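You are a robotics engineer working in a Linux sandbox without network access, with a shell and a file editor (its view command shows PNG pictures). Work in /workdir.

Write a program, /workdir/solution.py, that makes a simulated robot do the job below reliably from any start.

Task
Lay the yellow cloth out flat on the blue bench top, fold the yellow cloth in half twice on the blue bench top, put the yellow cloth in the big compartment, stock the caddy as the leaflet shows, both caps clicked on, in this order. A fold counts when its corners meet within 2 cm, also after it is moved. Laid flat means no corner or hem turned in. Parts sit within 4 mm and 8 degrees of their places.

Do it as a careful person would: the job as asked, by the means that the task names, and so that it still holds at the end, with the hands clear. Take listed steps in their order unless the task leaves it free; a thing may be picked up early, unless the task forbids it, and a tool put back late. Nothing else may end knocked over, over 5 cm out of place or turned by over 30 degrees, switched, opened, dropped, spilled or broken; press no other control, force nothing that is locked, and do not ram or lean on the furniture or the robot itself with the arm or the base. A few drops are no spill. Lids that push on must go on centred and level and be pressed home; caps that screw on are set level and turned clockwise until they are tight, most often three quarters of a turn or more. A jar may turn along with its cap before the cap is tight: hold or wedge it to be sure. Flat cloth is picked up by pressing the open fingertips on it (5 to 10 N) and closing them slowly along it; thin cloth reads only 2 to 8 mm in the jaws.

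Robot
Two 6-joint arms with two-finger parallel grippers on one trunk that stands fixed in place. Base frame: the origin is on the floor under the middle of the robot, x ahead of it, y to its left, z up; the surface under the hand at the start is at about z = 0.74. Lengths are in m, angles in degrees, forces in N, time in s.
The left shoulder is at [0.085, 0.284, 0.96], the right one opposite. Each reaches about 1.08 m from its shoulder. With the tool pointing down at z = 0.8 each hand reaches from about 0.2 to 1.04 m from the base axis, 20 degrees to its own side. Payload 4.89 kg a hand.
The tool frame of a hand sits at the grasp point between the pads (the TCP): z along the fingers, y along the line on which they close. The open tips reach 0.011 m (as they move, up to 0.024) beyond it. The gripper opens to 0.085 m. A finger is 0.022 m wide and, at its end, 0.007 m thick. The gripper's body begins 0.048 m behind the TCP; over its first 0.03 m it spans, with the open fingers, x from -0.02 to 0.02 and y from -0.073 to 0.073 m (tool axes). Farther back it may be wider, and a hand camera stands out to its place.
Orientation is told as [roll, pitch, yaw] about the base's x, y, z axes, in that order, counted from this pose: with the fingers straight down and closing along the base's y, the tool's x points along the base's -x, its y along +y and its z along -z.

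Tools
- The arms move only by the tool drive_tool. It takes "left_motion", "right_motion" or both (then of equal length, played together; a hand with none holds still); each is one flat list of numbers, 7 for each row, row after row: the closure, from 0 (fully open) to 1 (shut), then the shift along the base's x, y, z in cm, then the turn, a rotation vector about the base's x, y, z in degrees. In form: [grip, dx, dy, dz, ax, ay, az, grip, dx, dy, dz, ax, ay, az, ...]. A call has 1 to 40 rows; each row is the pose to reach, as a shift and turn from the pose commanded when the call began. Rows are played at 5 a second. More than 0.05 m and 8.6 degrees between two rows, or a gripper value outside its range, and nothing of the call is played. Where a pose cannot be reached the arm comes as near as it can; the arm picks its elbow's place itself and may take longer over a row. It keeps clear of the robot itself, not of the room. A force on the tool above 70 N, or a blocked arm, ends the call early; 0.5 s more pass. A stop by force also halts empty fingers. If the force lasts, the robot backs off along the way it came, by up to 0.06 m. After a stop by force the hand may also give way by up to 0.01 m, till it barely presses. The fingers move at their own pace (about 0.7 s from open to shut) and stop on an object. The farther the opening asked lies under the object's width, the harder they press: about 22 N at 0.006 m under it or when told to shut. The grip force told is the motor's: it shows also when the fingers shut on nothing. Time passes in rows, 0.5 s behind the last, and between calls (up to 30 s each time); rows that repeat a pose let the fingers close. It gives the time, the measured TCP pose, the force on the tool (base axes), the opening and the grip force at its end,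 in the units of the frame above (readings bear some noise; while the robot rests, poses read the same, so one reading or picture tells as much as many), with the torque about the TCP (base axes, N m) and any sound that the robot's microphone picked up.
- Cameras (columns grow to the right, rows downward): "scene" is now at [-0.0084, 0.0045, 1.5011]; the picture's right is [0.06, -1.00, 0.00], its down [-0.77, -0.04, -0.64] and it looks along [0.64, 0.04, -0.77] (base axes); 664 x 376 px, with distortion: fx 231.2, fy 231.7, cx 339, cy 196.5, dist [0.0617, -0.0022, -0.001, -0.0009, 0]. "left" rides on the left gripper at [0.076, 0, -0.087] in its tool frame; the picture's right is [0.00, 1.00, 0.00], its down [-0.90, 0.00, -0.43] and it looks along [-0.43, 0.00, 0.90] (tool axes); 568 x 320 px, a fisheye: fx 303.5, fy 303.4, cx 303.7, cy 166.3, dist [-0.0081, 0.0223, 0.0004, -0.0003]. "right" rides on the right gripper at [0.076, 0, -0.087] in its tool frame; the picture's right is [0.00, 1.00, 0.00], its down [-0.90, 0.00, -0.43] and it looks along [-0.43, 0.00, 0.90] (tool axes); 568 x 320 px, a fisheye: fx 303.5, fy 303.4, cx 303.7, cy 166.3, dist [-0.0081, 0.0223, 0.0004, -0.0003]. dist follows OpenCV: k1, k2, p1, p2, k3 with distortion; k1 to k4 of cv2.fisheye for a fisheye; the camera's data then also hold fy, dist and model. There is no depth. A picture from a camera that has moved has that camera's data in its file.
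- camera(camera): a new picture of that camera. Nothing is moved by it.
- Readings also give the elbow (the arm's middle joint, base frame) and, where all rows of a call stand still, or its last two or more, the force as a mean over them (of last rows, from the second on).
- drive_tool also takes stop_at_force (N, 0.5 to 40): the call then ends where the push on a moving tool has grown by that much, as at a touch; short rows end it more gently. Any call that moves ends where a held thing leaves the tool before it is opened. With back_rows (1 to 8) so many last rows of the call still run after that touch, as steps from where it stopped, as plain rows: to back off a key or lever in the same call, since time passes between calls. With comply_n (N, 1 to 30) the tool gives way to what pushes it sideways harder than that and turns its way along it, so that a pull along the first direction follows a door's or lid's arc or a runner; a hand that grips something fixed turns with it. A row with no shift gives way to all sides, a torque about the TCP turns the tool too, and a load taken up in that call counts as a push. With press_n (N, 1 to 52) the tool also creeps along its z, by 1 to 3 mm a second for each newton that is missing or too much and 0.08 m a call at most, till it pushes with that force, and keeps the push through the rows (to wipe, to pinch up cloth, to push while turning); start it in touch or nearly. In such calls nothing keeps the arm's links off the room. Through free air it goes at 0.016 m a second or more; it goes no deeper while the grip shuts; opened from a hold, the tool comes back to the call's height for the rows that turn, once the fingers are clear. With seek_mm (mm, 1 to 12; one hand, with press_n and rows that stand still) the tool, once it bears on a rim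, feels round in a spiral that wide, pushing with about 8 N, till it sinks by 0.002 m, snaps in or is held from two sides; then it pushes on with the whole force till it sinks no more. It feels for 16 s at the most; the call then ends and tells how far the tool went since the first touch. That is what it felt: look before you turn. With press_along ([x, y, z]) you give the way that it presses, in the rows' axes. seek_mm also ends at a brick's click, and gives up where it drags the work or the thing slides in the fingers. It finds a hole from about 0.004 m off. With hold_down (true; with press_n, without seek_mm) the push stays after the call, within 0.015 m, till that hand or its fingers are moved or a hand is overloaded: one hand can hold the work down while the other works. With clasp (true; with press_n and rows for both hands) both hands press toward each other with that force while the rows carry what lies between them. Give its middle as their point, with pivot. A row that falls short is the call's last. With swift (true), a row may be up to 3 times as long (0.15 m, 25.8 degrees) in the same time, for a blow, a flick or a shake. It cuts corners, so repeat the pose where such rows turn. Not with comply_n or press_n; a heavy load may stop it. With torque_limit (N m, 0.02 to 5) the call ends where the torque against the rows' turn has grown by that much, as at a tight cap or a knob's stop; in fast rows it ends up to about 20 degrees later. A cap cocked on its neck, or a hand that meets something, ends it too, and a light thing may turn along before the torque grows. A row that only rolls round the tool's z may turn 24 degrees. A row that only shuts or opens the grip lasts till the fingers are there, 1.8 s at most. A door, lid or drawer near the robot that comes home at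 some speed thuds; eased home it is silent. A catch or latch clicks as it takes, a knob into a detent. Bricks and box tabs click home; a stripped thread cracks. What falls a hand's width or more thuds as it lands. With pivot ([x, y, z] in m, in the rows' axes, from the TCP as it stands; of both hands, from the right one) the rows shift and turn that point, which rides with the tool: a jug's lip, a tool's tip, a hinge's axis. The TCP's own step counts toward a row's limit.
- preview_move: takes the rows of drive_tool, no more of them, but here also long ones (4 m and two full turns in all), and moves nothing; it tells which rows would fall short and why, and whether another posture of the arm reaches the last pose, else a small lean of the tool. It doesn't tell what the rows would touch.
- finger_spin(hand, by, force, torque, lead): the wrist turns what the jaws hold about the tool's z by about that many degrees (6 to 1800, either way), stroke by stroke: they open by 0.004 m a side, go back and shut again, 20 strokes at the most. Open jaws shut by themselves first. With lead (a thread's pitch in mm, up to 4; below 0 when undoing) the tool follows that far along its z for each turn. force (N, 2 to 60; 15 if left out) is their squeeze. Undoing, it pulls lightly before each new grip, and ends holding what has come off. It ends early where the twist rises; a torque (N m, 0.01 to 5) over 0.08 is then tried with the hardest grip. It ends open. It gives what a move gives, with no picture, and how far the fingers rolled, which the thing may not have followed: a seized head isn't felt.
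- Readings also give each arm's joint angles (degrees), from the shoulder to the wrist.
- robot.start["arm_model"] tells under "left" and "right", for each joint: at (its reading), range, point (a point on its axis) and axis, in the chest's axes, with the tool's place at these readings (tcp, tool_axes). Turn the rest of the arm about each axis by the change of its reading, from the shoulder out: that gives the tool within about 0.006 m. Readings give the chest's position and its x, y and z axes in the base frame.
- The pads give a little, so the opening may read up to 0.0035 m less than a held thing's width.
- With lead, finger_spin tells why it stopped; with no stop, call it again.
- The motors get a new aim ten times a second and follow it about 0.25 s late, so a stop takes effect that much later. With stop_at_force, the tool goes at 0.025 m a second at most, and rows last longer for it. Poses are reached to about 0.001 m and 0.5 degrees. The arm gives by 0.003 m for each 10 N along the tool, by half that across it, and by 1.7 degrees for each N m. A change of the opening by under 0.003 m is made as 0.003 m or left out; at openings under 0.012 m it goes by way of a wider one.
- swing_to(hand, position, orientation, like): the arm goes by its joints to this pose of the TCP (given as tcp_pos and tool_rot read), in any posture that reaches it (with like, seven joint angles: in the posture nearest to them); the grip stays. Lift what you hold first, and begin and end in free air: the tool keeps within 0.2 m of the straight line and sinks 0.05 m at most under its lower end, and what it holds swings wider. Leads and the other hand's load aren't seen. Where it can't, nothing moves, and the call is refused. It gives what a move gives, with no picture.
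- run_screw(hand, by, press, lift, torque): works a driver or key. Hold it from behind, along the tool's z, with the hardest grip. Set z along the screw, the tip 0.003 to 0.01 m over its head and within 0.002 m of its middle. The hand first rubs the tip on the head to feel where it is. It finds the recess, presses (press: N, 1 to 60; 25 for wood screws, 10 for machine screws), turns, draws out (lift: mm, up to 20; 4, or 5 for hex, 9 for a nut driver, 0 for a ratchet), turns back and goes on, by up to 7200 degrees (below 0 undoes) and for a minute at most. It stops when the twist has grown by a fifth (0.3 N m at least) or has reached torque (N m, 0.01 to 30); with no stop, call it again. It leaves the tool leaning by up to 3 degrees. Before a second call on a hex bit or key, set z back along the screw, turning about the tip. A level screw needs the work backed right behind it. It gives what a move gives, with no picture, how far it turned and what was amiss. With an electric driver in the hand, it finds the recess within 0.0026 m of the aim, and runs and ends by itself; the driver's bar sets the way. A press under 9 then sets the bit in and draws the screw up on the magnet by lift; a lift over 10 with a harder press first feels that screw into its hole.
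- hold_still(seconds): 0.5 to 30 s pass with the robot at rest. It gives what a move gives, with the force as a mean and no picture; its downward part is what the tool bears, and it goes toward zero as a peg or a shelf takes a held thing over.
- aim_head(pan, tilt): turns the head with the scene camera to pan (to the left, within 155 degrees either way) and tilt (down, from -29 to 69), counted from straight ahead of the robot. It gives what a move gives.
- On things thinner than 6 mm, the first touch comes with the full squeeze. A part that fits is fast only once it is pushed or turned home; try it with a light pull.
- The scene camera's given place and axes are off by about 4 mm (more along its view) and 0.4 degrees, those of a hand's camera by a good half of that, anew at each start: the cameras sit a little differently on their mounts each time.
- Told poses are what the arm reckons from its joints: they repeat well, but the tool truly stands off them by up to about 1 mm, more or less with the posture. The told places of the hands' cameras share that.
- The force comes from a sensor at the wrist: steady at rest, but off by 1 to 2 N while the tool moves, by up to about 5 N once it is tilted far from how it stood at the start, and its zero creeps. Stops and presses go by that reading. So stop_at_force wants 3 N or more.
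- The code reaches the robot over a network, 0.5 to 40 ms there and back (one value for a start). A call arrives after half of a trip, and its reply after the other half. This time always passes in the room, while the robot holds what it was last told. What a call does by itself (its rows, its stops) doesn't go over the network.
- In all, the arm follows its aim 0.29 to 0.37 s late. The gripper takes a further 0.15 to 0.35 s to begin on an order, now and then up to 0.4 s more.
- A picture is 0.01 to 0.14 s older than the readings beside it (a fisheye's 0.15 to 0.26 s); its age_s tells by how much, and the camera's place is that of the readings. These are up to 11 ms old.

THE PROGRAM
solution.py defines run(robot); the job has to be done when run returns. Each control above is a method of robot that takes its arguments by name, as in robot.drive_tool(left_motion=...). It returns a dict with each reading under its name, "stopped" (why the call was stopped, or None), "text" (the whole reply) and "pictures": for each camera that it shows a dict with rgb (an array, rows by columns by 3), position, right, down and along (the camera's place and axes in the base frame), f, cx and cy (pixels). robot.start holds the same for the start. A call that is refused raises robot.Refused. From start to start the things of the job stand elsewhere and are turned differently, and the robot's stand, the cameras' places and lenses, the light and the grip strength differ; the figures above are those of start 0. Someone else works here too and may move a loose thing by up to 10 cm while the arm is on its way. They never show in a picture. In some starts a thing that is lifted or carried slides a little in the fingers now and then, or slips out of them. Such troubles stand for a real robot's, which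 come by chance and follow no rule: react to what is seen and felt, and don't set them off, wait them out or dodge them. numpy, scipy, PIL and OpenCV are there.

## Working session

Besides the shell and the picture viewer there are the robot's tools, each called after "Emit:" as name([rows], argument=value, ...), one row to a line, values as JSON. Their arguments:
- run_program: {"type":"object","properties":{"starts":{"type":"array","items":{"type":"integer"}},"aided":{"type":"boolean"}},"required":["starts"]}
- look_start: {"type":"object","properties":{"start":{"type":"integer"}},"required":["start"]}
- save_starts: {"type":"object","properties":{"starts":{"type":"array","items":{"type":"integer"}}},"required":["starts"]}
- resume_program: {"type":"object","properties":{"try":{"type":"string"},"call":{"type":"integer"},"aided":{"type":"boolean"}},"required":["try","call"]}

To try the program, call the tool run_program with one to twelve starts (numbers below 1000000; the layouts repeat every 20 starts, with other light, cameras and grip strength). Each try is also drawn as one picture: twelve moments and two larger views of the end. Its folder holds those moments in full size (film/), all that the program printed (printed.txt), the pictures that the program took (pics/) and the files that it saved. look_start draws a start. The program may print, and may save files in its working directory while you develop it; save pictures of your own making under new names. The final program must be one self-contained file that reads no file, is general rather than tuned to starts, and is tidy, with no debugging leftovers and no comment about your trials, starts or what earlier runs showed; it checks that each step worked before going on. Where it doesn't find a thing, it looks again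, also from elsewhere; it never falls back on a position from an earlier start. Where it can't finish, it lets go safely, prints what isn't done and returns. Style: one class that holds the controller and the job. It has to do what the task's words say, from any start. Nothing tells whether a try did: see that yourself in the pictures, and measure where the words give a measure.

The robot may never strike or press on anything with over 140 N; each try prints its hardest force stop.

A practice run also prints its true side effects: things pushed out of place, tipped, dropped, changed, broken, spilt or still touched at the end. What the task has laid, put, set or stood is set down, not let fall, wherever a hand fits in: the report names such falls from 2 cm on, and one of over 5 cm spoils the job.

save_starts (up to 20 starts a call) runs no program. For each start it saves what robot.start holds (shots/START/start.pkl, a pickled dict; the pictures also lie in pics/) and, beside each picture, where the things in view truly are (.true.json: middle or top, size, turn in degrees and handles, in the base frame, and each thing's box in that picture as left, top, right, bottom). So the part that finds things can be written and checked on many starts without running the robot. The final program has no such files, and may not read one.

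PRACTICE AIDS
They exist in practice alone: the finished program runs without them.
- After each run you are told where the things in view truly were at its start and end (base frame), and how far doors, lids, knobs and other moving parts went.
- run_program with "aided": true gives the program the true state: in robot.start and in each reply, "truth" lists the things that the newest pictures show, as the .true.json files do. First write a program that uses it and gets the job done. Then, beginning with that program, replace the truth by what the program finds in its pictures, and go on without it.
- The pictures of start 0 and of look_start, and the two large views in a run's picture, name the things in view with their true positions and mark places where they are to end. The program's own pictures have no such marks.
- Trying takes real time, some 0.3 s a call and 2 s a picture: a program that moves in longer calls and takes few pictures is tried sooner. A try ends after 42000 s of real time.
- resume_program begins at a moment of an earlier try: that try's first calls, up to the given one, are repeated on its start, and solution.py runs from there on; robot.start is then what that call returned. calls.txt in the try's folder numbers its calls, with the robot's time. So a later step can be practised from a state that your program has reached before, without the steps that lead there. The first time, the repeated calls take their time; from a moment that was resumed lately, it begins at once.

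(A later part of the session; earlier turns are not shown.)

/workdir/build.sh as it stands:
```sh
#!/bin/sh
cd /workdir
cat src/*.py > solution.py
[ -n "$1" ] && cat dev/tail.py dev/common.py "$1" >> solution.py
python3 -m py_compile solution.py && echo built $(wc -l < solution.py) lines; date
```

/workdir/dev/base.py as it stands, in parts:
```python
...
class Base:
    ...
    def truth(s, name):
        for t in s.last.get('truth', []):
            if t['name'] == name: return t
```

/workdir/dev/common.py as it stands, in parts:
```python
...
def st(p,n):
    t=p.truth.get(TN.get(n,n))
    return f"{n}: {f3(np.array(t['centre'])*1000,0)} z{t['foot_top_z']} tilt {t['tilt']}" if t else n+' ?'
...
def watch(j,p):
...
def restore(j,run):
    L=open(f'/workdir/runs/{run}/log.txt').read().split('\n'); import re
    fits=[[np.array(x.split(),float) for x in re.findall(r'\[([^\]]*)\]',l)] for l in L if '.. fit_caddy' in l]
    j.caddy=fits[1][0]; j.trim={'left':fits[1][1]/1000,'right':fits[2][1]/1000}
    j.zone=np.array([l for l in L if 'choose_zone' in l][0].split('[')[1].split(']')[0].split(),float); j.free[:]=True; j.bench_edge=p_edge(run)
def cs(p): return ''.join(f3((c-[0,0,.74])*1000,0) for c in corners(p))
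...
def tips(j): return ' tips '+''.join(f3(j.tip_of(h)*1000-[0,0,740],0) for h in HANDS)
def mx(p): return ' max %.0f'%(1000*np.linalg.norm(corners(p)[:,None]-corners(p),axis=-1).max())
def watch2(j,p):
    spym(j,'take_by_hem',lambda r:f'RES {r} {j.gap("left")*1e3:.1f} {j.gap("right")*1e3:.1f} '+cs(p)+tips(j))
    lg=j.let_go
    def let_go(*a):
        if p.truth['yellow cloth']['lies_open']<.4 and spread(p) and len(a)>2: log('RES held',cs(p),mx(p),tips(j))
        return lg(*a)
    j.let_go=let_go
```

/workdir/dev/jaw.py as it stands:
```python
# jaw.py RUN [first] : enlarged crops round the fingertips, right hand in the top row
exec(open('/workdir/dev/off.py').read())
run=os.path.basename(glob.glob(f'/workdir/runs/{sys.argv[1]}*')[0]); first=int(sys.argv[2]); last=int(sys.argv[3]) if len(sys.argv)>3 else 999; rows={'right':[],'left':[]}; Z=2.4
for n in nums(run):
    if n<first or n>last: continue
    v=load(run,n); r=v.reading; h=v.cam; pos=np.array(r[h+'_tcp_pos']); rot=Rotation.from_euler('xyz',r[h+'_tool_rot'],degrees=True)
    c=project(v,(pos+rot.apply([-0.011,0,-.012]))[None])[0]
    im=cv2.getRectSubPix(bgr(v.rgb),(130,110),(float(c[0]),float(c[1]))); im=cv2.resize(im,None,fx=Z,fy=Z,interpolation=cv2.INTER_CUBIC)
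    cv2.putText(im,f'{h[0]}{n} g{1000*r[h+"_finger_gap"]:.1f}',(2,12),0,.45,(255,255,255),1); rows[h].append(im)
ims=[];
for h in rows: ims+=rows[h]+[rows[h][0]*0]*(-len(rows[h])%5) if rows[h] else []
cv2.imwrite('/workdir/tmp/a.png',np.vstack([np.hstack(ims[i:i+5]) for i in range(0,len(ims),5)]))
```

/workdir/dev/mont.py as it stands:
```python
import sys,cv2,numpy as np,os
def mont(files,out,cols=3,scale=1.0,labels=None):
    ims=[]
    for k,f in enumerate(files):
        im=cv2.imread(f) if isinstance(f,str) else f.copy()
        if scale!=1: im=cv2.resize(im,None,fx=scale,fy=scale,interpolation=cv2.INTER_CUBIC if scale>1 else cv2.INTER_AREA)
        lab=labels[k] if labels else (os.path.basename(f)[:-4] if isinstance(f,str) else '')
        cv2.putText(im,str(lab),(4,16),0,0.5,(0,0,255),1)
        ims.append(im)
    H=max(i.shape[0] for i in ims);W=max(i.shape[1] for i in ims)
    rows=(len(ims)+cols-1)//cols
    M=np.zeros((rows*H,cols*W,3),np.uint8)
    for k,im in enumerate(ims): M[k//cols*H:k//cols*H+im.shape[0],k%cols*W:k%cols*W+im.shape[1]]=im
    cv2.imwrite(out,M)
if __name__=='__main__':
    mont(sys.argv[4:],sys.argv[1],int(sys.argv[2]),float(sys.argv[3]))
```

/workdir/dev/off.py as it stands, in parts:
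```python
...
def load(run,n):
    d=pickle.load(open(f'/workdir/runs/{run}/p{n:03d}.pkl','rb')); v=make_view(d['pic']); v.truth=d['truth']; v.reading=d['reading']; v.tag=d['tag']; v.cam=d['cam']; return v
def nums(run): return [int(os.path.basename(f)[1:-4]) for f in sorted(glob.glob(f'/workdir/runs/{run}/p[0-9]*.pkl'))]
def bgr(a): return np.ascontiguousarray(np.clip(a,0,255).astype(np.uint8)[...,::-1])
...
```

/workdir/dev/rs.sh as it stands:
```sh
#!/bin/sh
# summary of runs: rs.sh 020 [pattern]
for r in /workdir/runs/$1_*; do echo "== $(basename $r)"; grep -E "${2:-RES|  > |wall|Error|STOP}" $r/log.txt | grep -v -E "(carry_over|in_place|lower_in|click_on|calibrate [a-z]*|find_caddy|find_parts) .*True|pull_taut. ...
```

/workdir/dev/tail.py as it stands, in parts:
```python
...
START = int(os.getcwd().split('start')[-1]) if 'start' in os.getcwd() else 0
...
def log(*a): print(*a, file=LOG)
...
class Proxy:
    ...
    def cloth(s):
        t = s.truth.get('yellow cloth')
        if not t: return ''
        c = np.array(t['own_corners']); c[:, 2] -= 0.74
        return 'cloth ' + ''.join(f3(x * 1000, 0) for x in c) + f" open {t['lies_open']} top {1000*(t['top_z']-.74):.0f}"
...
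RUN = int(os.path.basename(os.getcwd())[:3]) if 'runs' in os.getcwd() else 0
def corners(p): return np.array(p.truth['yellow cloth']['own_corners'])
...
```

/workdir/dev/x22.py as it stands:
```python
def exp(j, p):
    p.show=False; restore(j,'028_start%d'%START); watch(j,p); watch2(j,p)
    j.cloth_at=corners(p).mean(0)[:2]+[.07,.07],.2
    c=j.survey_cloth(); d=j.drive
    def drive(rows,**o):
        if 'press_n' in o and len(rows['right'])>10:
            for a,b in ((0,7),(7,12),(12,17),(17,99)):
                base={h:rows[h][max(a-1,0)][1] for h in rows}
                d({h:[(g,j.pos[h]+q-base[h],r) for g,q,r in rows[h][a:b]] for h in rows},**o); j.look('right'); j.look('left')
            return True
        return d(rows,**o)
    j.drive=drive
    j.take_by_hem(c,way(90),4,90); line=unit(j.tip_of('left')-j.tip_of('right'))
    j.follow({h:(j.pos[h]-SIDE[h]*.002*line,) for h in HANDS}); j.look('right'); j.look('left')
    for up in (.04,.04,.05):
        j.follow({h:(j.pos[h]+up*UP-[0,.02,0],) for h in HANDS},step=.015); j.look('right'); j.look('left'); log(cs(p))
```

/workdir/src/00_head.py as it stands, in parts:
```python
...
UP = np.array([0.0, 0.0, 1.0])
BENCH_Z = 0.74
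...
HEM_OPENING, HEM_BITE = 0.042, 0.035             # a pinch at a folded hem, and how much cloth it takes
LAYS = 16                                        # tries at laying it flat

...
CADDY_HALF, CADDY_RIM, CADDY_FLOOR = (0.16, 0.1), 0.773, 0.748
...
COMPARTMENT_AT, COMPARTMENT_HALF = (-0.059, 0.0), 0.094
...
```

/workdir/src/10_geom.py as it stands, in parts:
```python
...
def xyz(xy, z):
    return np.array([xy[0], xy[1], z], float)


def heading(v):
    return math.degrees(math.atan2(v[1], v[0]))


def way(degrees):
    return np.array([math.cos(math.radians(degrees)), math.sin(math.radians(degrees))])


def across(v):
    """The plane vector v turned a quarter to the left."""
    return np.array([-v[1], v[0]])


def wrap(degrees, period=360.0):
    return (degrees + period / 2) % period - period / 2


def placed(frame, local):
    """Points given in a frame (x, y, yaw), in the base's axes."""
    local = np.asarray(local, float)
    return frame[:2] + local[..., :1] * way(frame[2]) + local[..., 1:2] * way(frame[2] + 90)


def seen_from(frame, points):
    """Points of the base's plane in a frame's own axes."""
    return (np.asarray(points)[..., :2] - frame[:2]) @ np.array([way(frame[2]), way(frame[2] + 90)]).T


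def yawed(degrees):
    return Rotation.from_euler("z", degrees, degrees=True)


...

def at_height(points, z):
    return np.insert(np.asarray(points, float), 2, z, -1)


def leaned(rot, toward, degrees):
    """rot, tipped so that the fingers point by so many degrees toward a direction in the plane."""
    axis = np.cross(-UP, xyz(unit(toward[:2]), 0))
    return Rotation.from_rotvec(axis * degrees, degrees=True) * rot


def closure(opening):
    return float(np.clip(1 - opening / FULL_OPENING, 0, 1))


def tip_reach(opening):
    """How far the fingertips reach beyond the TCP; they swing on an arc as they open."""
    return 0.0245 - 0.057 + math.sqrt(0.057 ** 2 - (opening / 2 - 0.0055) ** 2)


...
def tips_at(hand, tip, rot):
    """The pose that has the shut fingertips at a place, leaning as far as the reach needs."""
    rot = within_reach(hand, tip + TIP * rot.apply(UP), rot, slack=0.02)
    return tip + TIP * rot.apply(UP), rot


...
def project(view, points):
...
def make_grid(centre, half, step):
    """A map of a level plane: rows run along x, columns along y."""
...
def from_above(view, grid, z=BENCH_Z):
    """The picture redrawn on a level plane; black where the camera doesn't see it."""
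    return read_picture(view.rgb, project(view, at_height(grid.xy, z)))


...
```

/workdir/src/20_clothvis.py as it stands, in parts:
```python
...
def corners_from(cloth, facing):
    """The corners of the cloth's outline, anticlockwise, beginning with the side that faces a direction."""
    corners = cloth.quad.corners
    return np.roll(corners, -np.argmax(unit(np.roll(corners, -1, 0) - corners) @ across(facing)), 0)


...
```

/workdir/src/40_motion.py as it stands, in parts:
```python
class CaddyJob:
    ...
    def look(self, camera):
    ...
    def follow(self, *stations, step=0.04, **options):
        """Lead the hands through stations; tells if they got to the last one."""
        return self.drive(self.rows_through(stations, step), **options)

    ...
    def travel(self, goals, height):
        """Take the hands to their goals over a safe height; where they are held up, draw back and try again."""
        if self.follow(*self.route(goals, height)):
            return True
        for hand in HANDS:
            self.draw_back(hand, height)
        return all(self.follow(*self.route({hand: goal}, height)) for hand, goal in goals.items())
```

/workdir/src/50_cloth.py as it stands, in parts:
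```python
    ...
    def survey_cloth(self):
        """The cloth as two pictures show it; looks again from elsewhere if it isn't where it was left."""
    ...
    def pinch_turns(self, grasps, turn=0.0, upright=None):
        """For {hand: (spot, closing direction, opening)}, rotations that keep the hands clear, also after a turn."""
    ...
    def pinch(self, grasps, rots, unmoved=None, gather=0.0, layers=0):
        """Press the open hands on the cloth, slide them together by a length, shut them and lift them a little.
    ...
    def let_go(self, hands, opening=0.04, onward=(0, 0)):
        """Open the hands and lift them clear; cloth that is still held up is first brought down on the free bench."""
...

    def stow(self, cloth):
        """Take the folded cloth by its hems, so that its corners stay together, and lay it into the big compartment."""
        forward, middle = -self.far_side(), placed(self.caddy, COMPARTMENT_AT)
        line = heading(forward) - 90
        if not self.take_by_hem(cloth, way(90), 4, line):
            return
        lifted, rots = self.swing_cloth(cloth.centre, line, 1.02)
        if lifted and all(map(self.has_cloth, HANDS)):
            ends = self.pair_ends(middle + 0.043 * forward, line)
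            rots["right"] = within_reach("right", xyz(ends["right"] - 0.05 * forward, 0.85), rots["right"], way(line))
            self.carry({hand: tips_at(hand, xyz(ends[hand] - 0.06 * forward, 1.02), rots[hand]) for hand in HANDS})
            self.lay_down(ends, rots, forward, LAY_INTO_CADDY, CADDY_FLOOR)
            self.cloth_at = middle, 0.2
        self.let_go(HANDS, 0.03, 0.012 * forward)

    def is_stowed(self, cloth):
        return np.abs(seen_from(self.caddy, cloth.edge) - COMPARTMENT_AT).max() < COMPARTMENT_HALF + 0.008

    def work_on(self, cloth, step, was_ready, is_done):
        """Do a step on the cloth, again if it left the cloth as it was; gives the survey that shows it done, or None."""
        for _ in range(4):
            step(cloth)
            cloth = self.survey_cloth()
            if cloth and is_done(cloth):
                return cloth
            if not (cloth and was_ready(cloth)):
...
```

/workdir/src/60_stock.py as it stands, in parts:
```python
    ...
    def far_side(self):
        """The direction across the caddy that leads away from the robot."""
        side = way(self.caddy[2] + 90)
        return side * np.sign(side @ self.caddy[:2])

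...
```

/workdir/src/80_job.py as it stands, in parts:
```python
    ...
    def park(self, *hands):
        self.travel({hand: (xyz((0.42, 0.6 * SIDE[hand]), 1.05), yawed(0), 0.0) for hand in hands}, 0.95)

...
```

View /workdir/tmp/a.png

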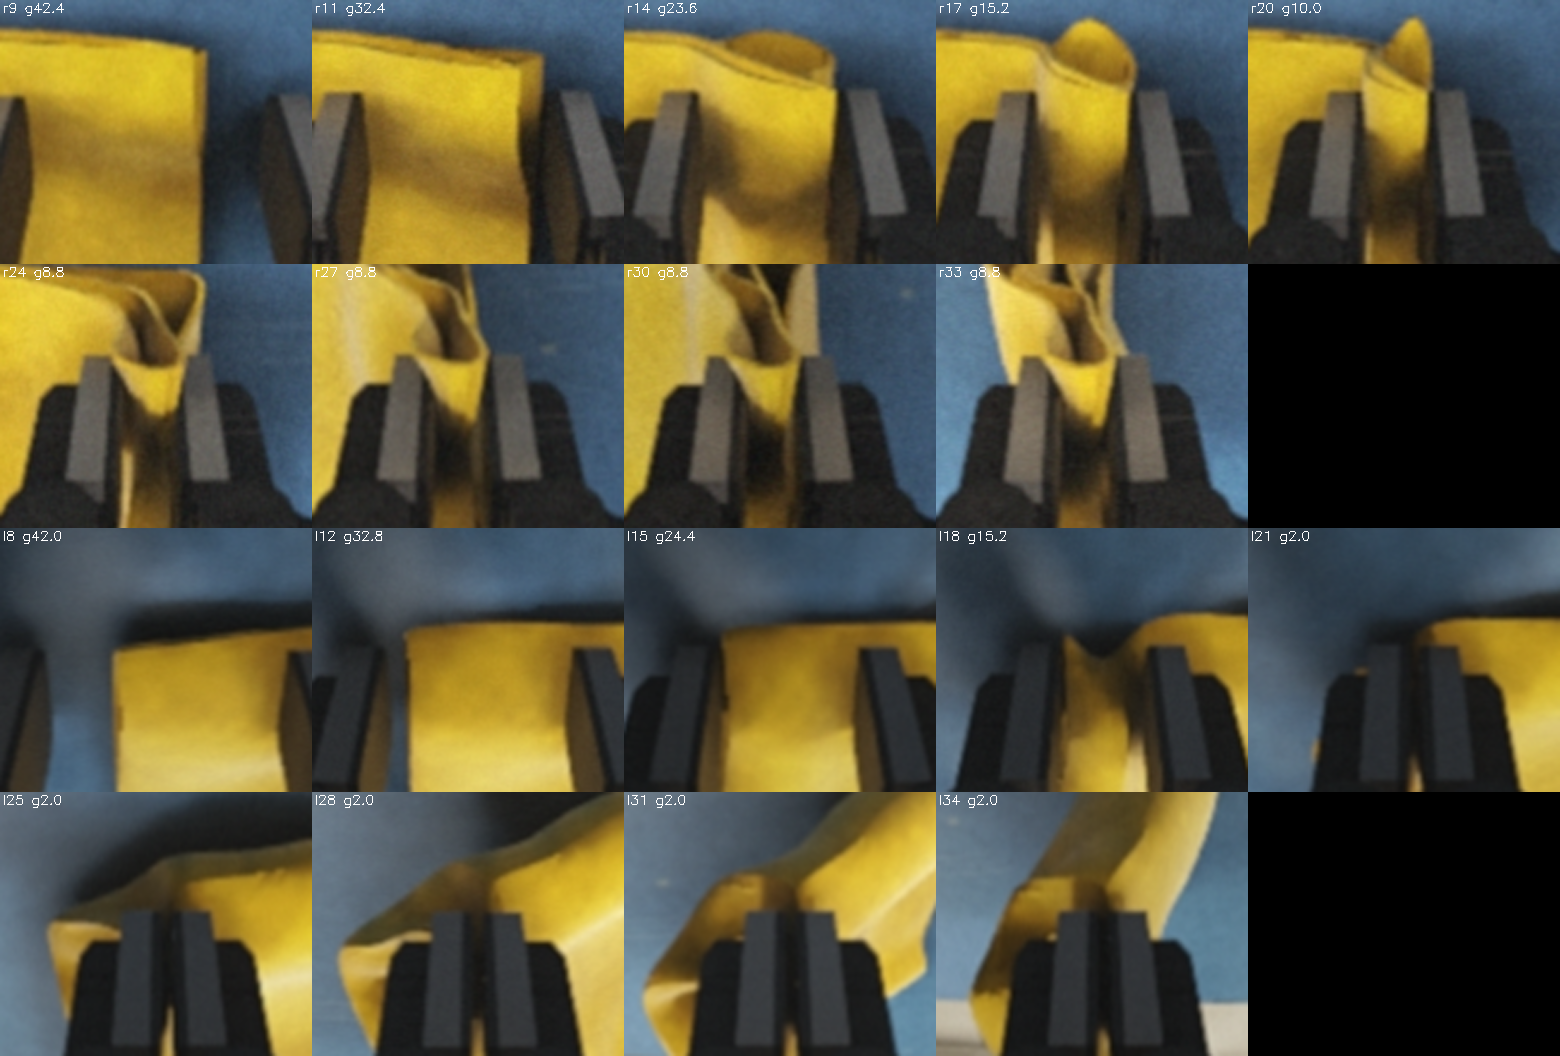

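```bash
cd /workdir
cat > dev/x23.py <<'E'
def exp(j, p):
    p.show=False; restore(j,'028_start%d'%START); C=corners(p); c=C[:,:2].mean(0); h='right'
    j.follow({'left':(j.pos['left']+[0,.1,.1],)})
    if RUN%2:   # corner squeeze
        w=.056; inn=way(45); spot=c+.013*inn; rot=yawed(45)
        pose=lambda g,up=0:(xyz(spot,BENCH_Z+up+tip_reach(g)),rot)
    else:
        w=.042; pin=xyz(c+[.035,.017],BENCH_Z+.0056); rot=yawed(90); out=way(180)
        def pose(g,up=0):
            lean=leaned(yawed(0),-out,min(16,math.degrees(math.atan2(.0056,g+.007))))
            return pin+up*UP+lean.apply(xyz(out*g/2,0)+tip_reach(g)*UP),lean*rot
    j.travel({h:(*pose(w,.03),closure(w))},.85); j.follow({h:pose(w,.002)},step=.01); j.look(h)
    gaps=np.arange(w,.014,-.0034); asked=[w]*2+list(np.repeat(gaps[1:],2))+[0]*4; reached=[w]*2+list(np.linspace(w,gaps[-1],2*len(gaps)-1))+[.011,.008,.008]
    rows=[(closure(a),*pose(g)) for a,g in zip(asked,reached)]; n=len(rows)
    for a,b in ((0,n//3),(n//3,2*n//3),(2*n//3,n-4),(n-4,n)):
        base=rows[a-1][1] if a else j.pos[h]
        j.drive({h:[(g,j.pos[h]+q-base,r) for g,q,r in rows[a:b]]},press_n=7,press_along=[0,0,-1]); j.look(h); log(cs(p),tips(j))
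    for up in (.02,.05,.08,.08):
        j.follow({h:(j.pos[h]+up*UP+[.4*up,.4*up,0],rot)},step=.015); j.look(h); log(cs(p),tips(j))
    j.look('scene')
E
./build.sh dev/x23.py
```

```text
built 1769 lines
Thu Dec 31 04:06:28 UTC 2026
```

Emit:
resume_program(try="030_start64", call=104, aided=true)

```text
start 64: the program ran to its end; ended at 268 s after 21 calls; force stops 0; side effects: care cloth is still touched; picture: runs/037_start64/film.png
truly, at the start (base frame, m): yellow cloth middle [0.591, -0.251, 0.76], its own corners [[0.5, -0.308, 0.741], [0.6, -0.264, 0.741], [0.653, -0.13, 0.743], [0.588, -0.314, 0.741]], 21% lying open; blue bench top top [0.73, 0.17, 0.74], turned -90.0 degrees; big compartment top [0.615, 0.149, 0.748], turned -95.0 degrees; cleaning caddy middle [0.609, 0.09, 0.756], turned -95.0 degrees; spray bottle middle [0.406, 0.206, 0.794], turned 85.0 degrees; dust puffer middle [0.418, 0.142, 0.8], turned -90.0 degrees; gel pot middle [0.418, -0.046, 0.766], turned -90.0 degrees; key brush middle [0.361, 0.064, 0.781], turned -87.0 degrees; swab tube middle [0.434, 0.082, 0.783], turned -13.0 degrees; spray cap middle [0.361, 0.135, 0.752], turned -90.0 degrees; swab tube cap middle [0.418, 0.007, 0.752], turned -90.0 degrees; caddy leaflet middle [0.869, 0.153, 0.873], turned -88.0 degrees; stock tray middle [0.418, 0.1, 0.746], turned -90.0 degrees
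truly, at the end (base frame, m): yellow cloth middle [0.518, -0.27, 0.857], its own corners [[0.486, -0.374, 0.754], [0.501, -0.289, 0.974], [0.504, -0.29, 0.974], [0.48, -0.341, 0.744]], 14% lying open; blue bench top top [0.73, 0.17, 0.74], turned -90.0 degrees; big compartment top [0.615, 0.149, 0.748], turned -95.0 degrees; cleaning caddy middle [0.609, 0.09, 0.756], turned -95.0 degrees; spray bottle middle [0.406, 0.206, 0.794], turned 85.0 degrees; dust puffer middle [0.418, 0.142, 0.8], turned -90.0 degrees; gel pot middle [0.418, -0.046, 0.766], turned -90.0 degrees; key brush middle [0.361, 0.064, 0.781], turned -87.0 degrees; swab tube middle [0.434, 0.082, 0.783], turned -13.0 degrees; spray cap middle [0.361, 0.135, 0.752], turned -90.0 degrees; swab tube cap middle [0.418, 0.007, 0.752], turned -90.0 degrees; stock tray middle [0.418, 0.1, 0.746], turned -90.0 degrees
```

Emit:
resume_program(try="030_start64", call=104, aided=true)

```text
start 64: the program ran to its end; ended at 257 s after 21 calls; force stops 0; side effects: care cloth is still touched; picture: runs/038_start64/film.png
truly, at the start (base frame, m): yellow cloth middle [0.591, -0.251, 0.76], its own corners [[0.5, -0.308, 0.741], [0.6, -0.264, 0.741], [0.653, -0.13, 0.743], [0.588, -0.314, 0.741]], 21% lying open; blue bench top top [0.73, 0.17, 0.74], turned -90.0 degrees; big compartment top [0.615, 0.149, 0.748], turned -95.0 degrees; cleaning caddy middle [0.609, 0.09, 0.756], turned -95.0 degrees; spray bottle middle [0.406, 0.206, 0.794], turned 85.0 degrees; dust puffer middle [0.418, 0.142, 0.8], turned -90.0 degrees; gel pot middle [0.418, -0.046, 0.766], turned -90.0 degrees; key brush middle [0.361, 0.064, 0.781], turned -87.0 degrees; swab tube middle [0.434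, 0.082, 0.783], turned -13.0 degrees; spray cap middle [0.361, 0.135, 0.752], turned -90.0 degrees; swab tube cap middle [0.418, 0.007, 0.752], turned -90.0 degrees; caddy leaflet middle [0.869, 0.153, 0.873], turned -88.0 degrees; stock tray middle [0.418, 0.1, 0.746], turned -90.0 degrees
truly, at the end (base frame, m): yellow cloth middle [0.522, -0.249, 0.897], its own corners [[0.466, -0.316, 0.753], [0.521, -0.295, 0.979], [0.521, -0.294, 0.974], [0.52, -0.29, 0.969]], 13% lying open; blue bench top top [0.73, 0.17, 0.74], turned -90.0 degrees; big compartment top [0.615, 0.149, 0.748], turned -95.0 degrees; cleaning caddy middle [0.609, 0.09, 0.756], turned -95.0 degrees; spray bottle middle [0.406, 0.206, 0.794], turned 85.0 degrees; dust puffer middle [0.418, 0.142, 0.8], turned -90.0 degrees; gel pot middle [0.418, -0.046, 0.766], turned -90.0 degrees; key brush middle [0.361, 0.064, 0.781], turned -87.0 degrees; swab tube middle [0.434, 0.082, 0.783], turned -13.0 degrees; spray cap middle [0.361, 0.135, 0.752], turned -90.0 degrees; swab tube cap middle [0.418, 0.007, 0.752], turned -90.0 degrees; stock tray middle [0.418, 0.1, 0.746], turned -90.0 degrees
```

```bash
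cd /workdir && for r in 037 038; do grep -v camera runs/${r}_start64/log.txt | cut -c1-150 | sed -n 3,13p; done; sed -i 's/^    v=load(run,n); r=v.reading; h=v.cam; /    v=load(run,n); r=v.reading; h=v.cam\n    if h=="scene": continue\n    /; s/(130,110)/(150,120)/; s/Z=2.4/Z=1.7/' dev/jaw.py; python3 dev/jaw.py 037 1; cp tmp/a.png tmp/b.png; python3 dev/jaw.py 038 1; python3 -c "
import cv2,numpy as np; cv2.imwrite('tmp/a.png',np.vstack([cv2.imread('tmp/b.png'),cv2.imread('tmp/a.png')]))"
```

```text
#3 t240.9  R[0.4150 -0.3772 0.7621][0 0 45] F[-0.1 -0.1 0.6] T[0.00 -0.01 0.01] g56.4/0 
#5 t244.3  R[0.4153 -0.3772 0.7622][-0 0 45] F[-0.9 -1.3 6.2] T[-0.01 0.00 -0.02] g42.8/0 
[407 -387 1][407 -385 10][405 -382 7][406 -384 4]  tips [449 236 385][415 -377 -4]
#7 t253.2  R[0.4154 -0.3770 0.7639][-0 0 45] F[-0.5 -1.2 6.9] T[-0.05 0.04 0.01] g25.2/0 
[409 -385 1][410 -384 8][408 -382 5][409 -382 4]  tips [449 236 385][415 -377 -2]
#9 t255.0  R[0.4159 -0.3775 0.7643][0 0 45] F[1.6 -1.7 5.6] T[0.03 -0.12 -0.03] g15.2/1 
[408 -384 1][414 -385 9][414 -384 7][408 -384 8]  tips [449 236 385][416 -377 -1]
#11 t261.3  R[0.4150 -0.3773 0.7642][0 0 45] F[-0.3 -1.4 7.1] T[0.17 0.05 -0.01] g6.4/5 
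[406 -383 1][409 -381 6][411 -382 7][410 -385 4]  tips [449 236 385][415 -377 -2]
#13 t262.4  R[0.4222 -0.3686 0.7822][0 0 45] F[0.4 -0.4 0.0] T[0.04 0.06 -0.01] g6.4/5 
[407 -383 1][416 -372 24][419 -373 24][423 -372 14]  tips [449 236 385][423 -369 18]
#3 t242.1  R[0.4174 -0.3691 0.7671][-6 0 90] F[0.7 -0.5 0.6] T[0.04 0.11 0.02] g42.0/0 
#5 t244.2  R[0.4200 -0.3692 0.7659][-7 0 90] F[-2.1 -1.8 7.3] T[0.08 0.08 0.03] g32.0/1 
[407 -387 1][407 -386 11][406 -385 8][408 -385 2]  tips [449 236 385][423 -369 -0]
#7 t246.9  R[0.4249 -0.3695 0.7665][-11 0 90] F[-0.4 0.6 8.0] T[-0.12 0.17 0.00] g21.6/1 
[418 -385 1][418 -387 9][419 -388 5][427 -382 3]  tips [449 236 385][430 -370 1]
#9 t248.4  R[0.4269 -0.3690 0.7668][-13 -0 90] F[0.1 -1.0 3.6] T[0.09 0.03 0.03] g12.8/1 
[425 -384 1][426 -386 10][430 -385 5][433 -382 3]  tips [449 236 385][433 -369 2]
#11 t250.5  R[0.4298 -0.3690 0.7669][-16 0 90] F[-1.6 0.0 7.6] T[-0.08 0.00 0.00] g5.2/33 
[431 -385 1][433 -387 11][435 -386 6][435 -382 2]  tips [449 236 385][437 -369 2]
#13 t251.7  R[0.4381 -0.3613 0.7846][-0 0 90] F[-0.5 -0.2 0.1] T[0.00 -0.14 0.00] g5.2/32 
[410 -383 7][437 -379 29][437 -378 24][436 -374 19]  tips [449 236 385][438 -361 21]
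```

View /workdir/tmp/a.png

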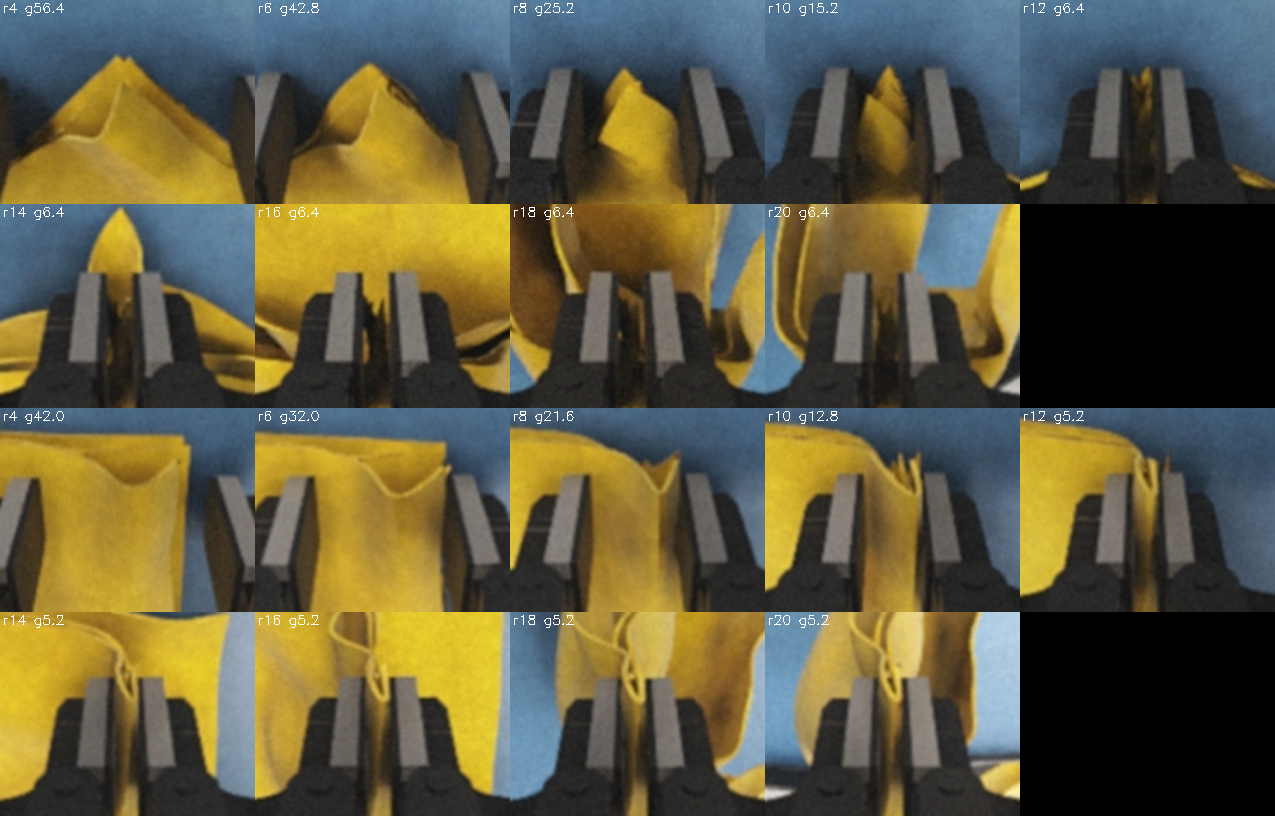

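```bash
cd /workdir
python3 - <<'E'
import re
p='src/00_head.py'; s=open(p).read()
s=re.sub(r'LAY_INTO_CADDY = .*\n.*\n','',s)
s=s.replace('LAYS = 16 ','FOLD_OPENING, FOLD_BITE = 0.026, 0.019           # the same at the outer fold\nLAYS = 16 ')
open(p,'w').write(s)
p='src/50_cloth.py'; s=open(p).read()
a=s.index('    def stow(self'); b=s.index('    def is_stowed')
s=s[:a]+'''    def stow(self, cloth):
        """Draw the folded cloth by its outer fold over the caddy's wall into the big compartment.

        It is never hung up, for its inner layers would slide out."""
        corners = corners_from(cloth, way(0))
        frame = np.r_[corners.mean(0), heading(corners[:2].sum(0) - corners[2:].sum(0))]
        along, aside = seen_from(frame, cloth.edge).T
        start = placed(frame, (along[np.abs(aside) < 0.012].max() + FOLD_OPENING / 2 - FOLD_BITE, 0))
        grasps, lead = {"left": (start, way(frame[2]), FOLD_OPENING)}, across(self.far_side())
        rots = self.pinch_turns(grasps, wrap(heading(lead) - frame[2]), upright="left")
        self.park("right")
        if not (rots and self.pinch(grasps, rots, cloth, layers=4)):
            return
        wall, middle = self.caddy[:2] - CADDY_HALF[0] * lead, placed(self.caddy, COMPARTMENT_AT)
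        bend = bezier(start, start + 0.16 * way(frame[2]), wall - 0.16 * lead, wall - 0.03 * lead)
        heights = np.interp(np.linalg.norm(bend - wall, axis=1), (0.05, 0.13), (CADDY_RIM + 0.035, BENCH_Z + 0.022))
        tips = [*np.c_[bend, heights], xyz(wall + 0.05 * lead, CADDY_RIM + 0.03), xyz(middle - 0.03 * lead, CADDY_RIM + 0.015),
                xyz(middle + 0.04 * lead, CADDY_FLOOR + 0.018), xyz(middle + 0.062 * lead, CADDY_FLOOR + 0.01)]
        turns = [yawed(min(heading(b - a), heading(lead)) - frame[2]) for a, b in zip(bend, bend[1:])]
        turns += [yawed(heading(lead) - frame[2])] * 5
        self.carry(*({"left": tips_at("left", tip, turn * rots["left"])} for tip, turn in zip(tips[1:], turns[1:])), step=0.012)
        self.let_go(["left"], 0.024)
        self.cloth_at = middle, 0.2

'''+s[b:]
open(p,'w').write(s)
p='src/10_geom.py'; s=open(p).read()
s=s.replace('''def at_height(''','''def bezier(*points, count=16):
    """Points along the smooth curve that these points steer."""
    shares, order = np.linspace(0, 1, count)[:, None], len(points) - 1
    return sum(math.comb(order, k) * shares ** k * (1 - shares) ** (order - k) * point for k, point in enumerate(points))


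def at_height(''')
open(p,'w').write(s)
E
cat > dev/x22.py <<'E'
def exp(j, p):
    p.show=False; restore(j,'028_start%d'%START); watch(j,p); watch2(j,p)
    j.cloth_at=corners(p).mean(0)[:2]+[.07,.07],.2
    c=j.survey_cloth(); ca=j.carry
    def carry(*st,**o):
        j.look('left'); log('RES pinched',cs(p),mx(p),tips(j))
        for a,b in ((0,7),(7,15),(15,16),(16,17),(17,30)):
            ca(*st[a:b],**o); j.look('scene'); log('RES on',cs(p),mx(p),tips(j))
    j.carry=carry
    j.stow(c); log('RES stowed',cs(p),mx(p)); j.survey_cloth()
E
./build.sh dev/x22.py
```

```text
built 1773 lines
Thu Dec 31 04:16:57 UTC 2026
```

Emit:
resume_program(try="030_start64", call=104, aided=true)

```text
start 64: the program ran to its end; ended at 279 s after 28 calls; force stops 0; side effects: none; picture: runs/039_start64/film.png
truly, at the start (base frame, m): yellow cloth middle [0.591, -0.251, 0.76], its own corners [[0.5, -0.308, 0.741], [0.6, -0.264, 0.741], [0.653, -0.13, 0.743], [0.588, -0.314, 0.741]], 21% lying open; blue bench top top [0.73, 0.17, 0.74], turned -90.0 degrees; big compartment top [0.615, 0.149, 0.748], turned -95.0 degrees; cleaning caddy middle [0.609, 0.09, 0.756], turned -95.0 degrees; spray bottle middle [0.406, 0.206, 0.794], turned 85.0 degrees; dust puffer middle [0.418, 0.142, 0.8], turned -90.0 degrees; gel pot middle [0.418, -0.046, 0.766], turned -90.0 degrees; key brush middle [0.361, 0.064, 0.781], turned -87.0 degrees; swab tube middle [0.434, 0.082, 0.783], turned -13.0 degrees; spray cap middle [0.361, 0.135, 0.752], turned -90.0 degrees; swab tube cap middle [0.418, 0.007, 0.752], turned -90.0 degrees; caddy leaflet middle [0.869, 0.153, 0.873], turned -88.0 degrees; stock tray middle [0.418, 0.1, 0.746], turned -90.0 degrees
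truly, at the end (base frame, m): yellow cloth middle [0.615, 0.151, 0.752], its own corners [[0.678, 0.076, 0.749], [0.675, 0.074, 0.759], [0.675, 0.073, 0.758], [0.676, 0.074, 0.75]], 26% lying open; blue bench top top [0.73, 0.17, 0.74], turned -90.0 degrees; big compartment top [0.615, 0.149, 0.748], turned -95.0 degrees; cleaning caddy middle [0.609, 0.09, 0.756], turned -95.0 degrees; spray bottle middle [0.406, 0.206, 0.794], turned 85.0 degrees; dust puffer middle [0.418, 0.142, 0.8], turned -90.0 degrees; gel pot middle [0.418, -0.046, 0.766], turned -90.0 degrees; key brush middle [0.361, 0.064, 0.781], turned -87.0 degrees; swab tube middle [0.434, 0.082, 0.783], turned -13.0 degrees; spray cap middle [0.361, 0.135, 0.752], turned -90.0 degrees; swab tube cap middle [0.418, 0.007, 0.752], turned -90.0 degrees; caddy leaflet middle [0.869, 0.153, 0.873], turned -88.0 degrees; stock tray middle [0.418, 0.1, 0.746], turned -90.0 degrees; orange staff t-shirt middle [0.727, 0.797, 0.788], its own corners (two of the hem, then the upper outer ends) [[0.736, 0.703, 0.748], [0.708, 0.807, 0.746], [0.857, 0.717, 0.756], [0.668, 0.728, 0.745]], the middle of its top edge [0.76, 0.908, 0.748], 12% lying open
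```

```bash
cd /workdir && dev/rs.sh 039 'RES|wall|Error|STOP|survey_cloth ->|> pinch' 200; python3 - <<'E'
exec(open('/workdir/dev/off.py').read())
run='039_start64'; ims=[]
for n in nums(run):
    v=load(run,n)
    if v.cam=='scene':
        c=project(v,np.array([v.truth['yellow cloth']['centre']]))[0]
        ims.append(cv2.resize(cv2.getRectSubPix(bgr(v.rgb),(110,90),(float(c[0]),float(c[1]))),None,fx=3,fy=3,interpolation=cv2.INTER_CUBIC))
g=make_grid(v.truth['yellow cloth']['centre'],(.135,.165),.001); ims.append(bgr(from_above(v,g,.752)[::-1,::-1]))
cv2.imwrite('/workdir/tmp/a.png',np.vstack([np.hstack(ims[:3]),np.hstack(ims[3:6])]))
E
```

```text
== 039_start64
S 0.25 [149 141 152 143] wavy 3.6 blunt 2.2 u 12.85 | [9 7 3 2 8 6] z[1 9 7 2] open 0.25
pinch -> True 4.0 85.2
RES pinched [412 -388 1][413 -385 10][412 -384 8][410 -386 3]  max 10  tips [531 -312 25][420 -600 286]
RES on [652 -393 1][651 -393 11][647 -393 8][650 -395 3]  max 10  tips [622 -259 21][420 -600 286]
RES on [650 -200 1][648 -200 11][645 -201 9][648 -202 3]  max 10  tips [591 -100 68][420 -600 286]
RES on [655 -139 1][654 -140 9][650 -141 6][653 -141 2]  max 8  tips [598 -20 63][420 -600 286]
RES on [668 -10 31][666 -12 41][665 -12 39][666 -11 32]  max 10  tips [612 118 48][420 -600 286]
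RES on [678 76 9][675 74 19][675 73 18][676 74 10]  max 11  tips [620 210 18][420 -600 286]
RES stowed [678 76 9][675 74 19][675 73 18][676 74 10]  max 11
S 0.28 [154 157 154 156] wavy 1.1 blunt 3.8 u 11.78 | [11 10 3 1 9 8] z[9 19 18 10] open 0.26
wall 278
```

View /workdir/tmp/a.png

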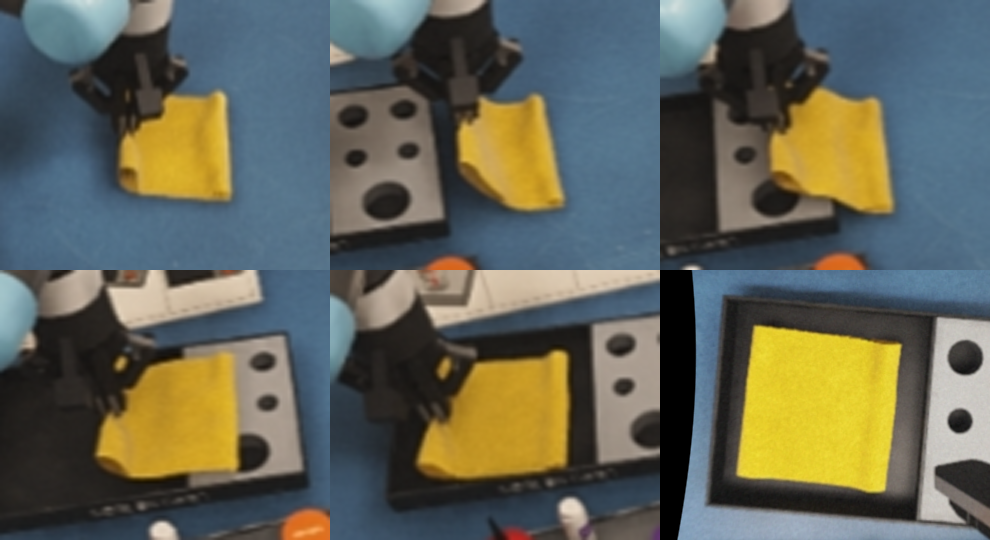

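```bash
cd /workdir
S=165 python3 dev/sv.py 028 9 60 61 66 72 73 75 76 77; dev/rs.sh 028 'survey_cloth ->|choose_pair|shake_out' 110 | awk '/^==/{p=($2~/(60|61|66|72|73|75|76|77)$/)} p' | sed 's/ wavy.*|/ |/; s/\[[0-9 ]*\] z/z/' | paste -sd' ' | sed 's/== /\n/g' | cut -c1-1100
```

```text
028_start60 S 0.19 [100 155 87 258] | z[1 1 1 50] open 0.19 P c2+30(-83) c0+22(15) near S 0.31 | z[9 1 3 1] open 0.32 P c3+20(-24) c0+19(61) far S 0.44 | z[1 8 2 1] open 0.44 P c3+41(30) c2+34(-16) near S 0.86 [247 267 300 275] | z[15 16 3 7] open 0.85 P c0+21(56) c1+14(-42) far S 0.88 [275 266 268 296] | z[16 16 4 1] open 0.87 P c3+19(-91) c2+21(-91) whole near S 0.99 [296 289 291 297] | z[16 17 1 1] open 0.98 P c0+27(-90) c1+18(-90) whole far S 0.99 [295 296 292 294] | z[15 10 1 1] open 0.99 P c3+9(-65) c2+25(43) near S 0.93 [268 284 301 286] | z[14 10 2 8] open 0.93 P c3+23(5) c0+26(5) whole far S 0.99 [290 298 297 289] | z[1 9 1 1] open 0.98 P c2+23(2) c3+17(2) whole far 
028_start61 S 0.21 [104 113 134 223] | z[6 1 1 17] open 0.21 P c2+22(18) c0+29(7) near S 0.33 | z[14 7 20 1] open 0.34 P c2+17(-83) c1+18(-24) far S 0.38 | z[1 5 1 1] open 0.40 P c0+28(42) c1+29(-39) near S 0.60 | z[7 4 1 3] open 0.59 P c0+28(-19) c3+42(-19) whole far S 0.70 | z[8 6 1 2] open 0.70 P c1+27(-29) c2+5(61) near S 0.89 [267 291 288 271] | z[1 5 1 21] open 0.89 P c1+28(-47) c2+15(44) near S 0.85 [254 291 282 262] | z[1 6 13 21] open 0.84 P c1+30(-45) c0+26(51) far S 0.81 [279 254 257 265] | z[3 12 1 18] open 0.79 P c2+19(-45) c3+17(39) near S 0.76 [277 253 235 261] | z[3 1 1 20] open 0.75 P c2+31(-35) c1+38(16) far 
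028_start66 S 0.22 | z[1 1 25 1] open 0.21 P c2+46(-99) c3+21(22) near S 0.64 | z[1 2 1 3] open 0.63 P c1+29(-81) c0+24(-57) far S 0.84 | z[18 3 1 4] open 0.82 P c2+25(-60) c3+23(39) near S 0.86 [281 273 269 262] | z[8 3 6 8] open 0.85 P c1+29(-104) c0+26(-48) far S 0.82 | z[15 3 1 1] open 0.82 P c2+19(-96) c3+22(-96) whole near S 0.90 [298 267 275 272] | z[6 4 2 1] open 0.89 P c1+29(-109) c0+28(-45) far S 0.85 [287 253 271 273] | z[15 1 1 1] open 0.85 P c2+27(-71) c3+25(42) near S 0.83 [263 296 274 243] | z[5 1 1 4] open 0.82 P c3+21(2) c0+20(2) whole near S 1.01 [298 297 291 295] | z[5 6 4 1] open 0.99 S 0.51 [148 297 148 301] | z[7 1 1 3] open 0.51 S 0.27 [161 148 148 155] | z[1 3 1 4] open 0.27 
028_start72 S 0.24 [126 151 132 247] | z[1 1 9 1] open 0.23 P c2+30(-22) c0+27(-90) near S 0.42 | z[2 1 23 1] open 0.42 P c1+4(171) c0+22(-89) far S 0.68 [236 245 206 288] | z[1 1 1 1] open 0.68 P c2+26(-40) c3+26(69) far S 0.87 [294 268 265 275] | z[1 1 31 1] open 0.86 P c1+28(-44) c0+26(50) near S 0.92 [275 275 295 284] | z[20 12 9 1] open 0.90 P c2+21(-89) c3+19(-89) whole far S 0.99 [289 296 293 291] | z[18 1 7 5] open 0.98 P c2+20(-91) c3+20(-92) whole far S 0.99 [292 288 296 296] | z[17 1 6 5] open 0.98 P c1+22(2) c2+18(2) whole far S 1.00 [297 298 290 290] | z[17 1 5 6] open 0.99 S 0.51 [148 297 148 296] | z[19 9 1 11] open 0.51 S 0.28 [163 165 147 147] | z[26 12 8 3] open 0.27 
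028_start73 S 0.20 | z[1 1 18 37] open 0.21 P c3+38(7) c1+59(93) near S 0.41 | z[6 6 1 1] open 0.42 P c1+58(49) c2+27(121) far S 0.60 [275 184 218 239] | z[3 4 1 1] open 0.59 P c0+24(-69) c1+63(41) far S 0.68 | z[4 2 1 1] open 0.69 P c3+21(-79) c2+23(-79) whole near S 1.00 [296 293 292 298] | z[7 5 1 1] open 1.00 S 0.51 [298 148 297 146] | z[1 1 2 3] open 0.50 S 0.28 [161 158 165 142] | z[4 2 5 1] open 0.28 
028_start75 S 0.24 | z[1 1 1 2] open 0.25 P c2+27(-82) c0+58(-76) near S 0.42 | z[10 1 10 1] open 0.43 P c3+24(-28) c0+60(5) far S 0.52 | z[1 7 1 1] open 0.52 P c3+31(50) c0+43(104) far S 0.52 | z[9 1 1 1] open 0.52 P c2+25(-12) c1+83(75) near S 0.58 | z[2 1 2 2] open 0.59 P c3+28(-151) c0+16(73) far S 0.83 [277 236 271 302] | z[5 1 1 1] open 0.82 P c2+26(-47) c3+40(66) far S 0.82 [263 258 264 285] | z[1 1 1 1] open 0.81 P c2+36(43) c3+31(-79) far S 0.72 [267 227 271 234] | z[1 1 1 1] open 0.72 P c2+20(32) c3+44(102) far S 0.68 [249 213 268 237] | z[12 1 1 1] open 0.67 P c0+40(40) c3+28(92) near 
028_start76 S 0.20 | z[1 1 6 1] open 0.21 P c2+30(-98) c3+26(25) far S 0.70 [297 222 245 225] | z[2 1 24 1] open 0.71 P c1+23(-55) c0+25(51) near S 0.89 [273 272 284 283] | z[16 3 1 1] open 0.88 P c2+23(42) c3+8(-61) far S 0.79 [292 223 278 257] | z[1 1 18 1] open 0.79 P c1+22(-86) c0+13(-86) whole near S 0.91 [297 268 293 264] | z[1 1 14 1] open 0.90 P c2+22(-87) c3+18(-87) whole far S 1.00 [295 295 293 295] | z[6 1 7 8] open 0.99 P c1+22(-89) c0+21(-89) whole near S 0.98 [301 293 273 299] | z[6 1 10 9] open 0.99 P c2+22(-91) c3+16(89) whole far S 0.95 [297 277 295 279] | z[1 1 8 1] open 0.94 P c1+10(-87) c0+14(-87) whole near S 0.94 [297 274 297 274] | z[1 1 9 15] open 0.93 P c2+21(-89) c3+19(91) whole far 
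028_start77 S 0.24 [154 134 109 282] | z[1 1 1 1] open 0.24 P c2+29(-89) c0+21(15) near S 0.40 | z[28 2 3 1] open 0.41 P c3+23(-23) c0+27(68) far S 0.36 | z[4 1 5 1] open 0.37 P c2+25(-25) c1+117(56) far S 0.36 [124 290 118 257] | z[5 1 4 1] open 0.37 P c2+41(-114) c0+22(12) near S 0.42 | z[20 12 17 1] open 0.43 #101 t262.2 pinch<shake_out R[0.5078 -0.1925 0.8134][-0 0 7] F[0.6 0.4 -0.4] g45.1/0  #102 t263.2 pinch<shake_out R[0.5079 -0.1926 0.7790][-0 0 7] F[-0.5 0.1 -0.2] g45.1/0  #103 t264.5 pinch<shake_out R[0.5077 -0.1925 0.7678][-0 0 7] F[-0.1 0.0 -0.6] g45.1/0  #104 t267.7 pinch<shake_out R[0.5085 -0.1930 0.7662][-0 0 7] F[-0.2 -0.7 7.3] g1.9/25  #105 t269.0 pinch<shake_out R[0.5079 -0.1930 0.7888][-0 0 7] F[-0.5 -0.3 -1.3] g1.9/25  #106 t272.6 shake_out<lay_flat R[0.5076 -0.1935 1.2236][0 0 6] F[0.3 0.1 -1.2] g1.9/24  #109 t283.4 let_go<shake_out R[0.3449 -0.2058 0.7727][0 0 6] F[0.5 0.0 -0.6] g40.0/0  #110 t285.0 let_go<shake_out R[0.3450 -0.2062 0.8326][0 0 6] F[0.2 0.4 -0.1] g40.0/0  shake_out -> None S 0.30 | z[7 34 7 34] open 0.29 P c3+11(39) c0+28(-58) near S 0.92 [283 2
```

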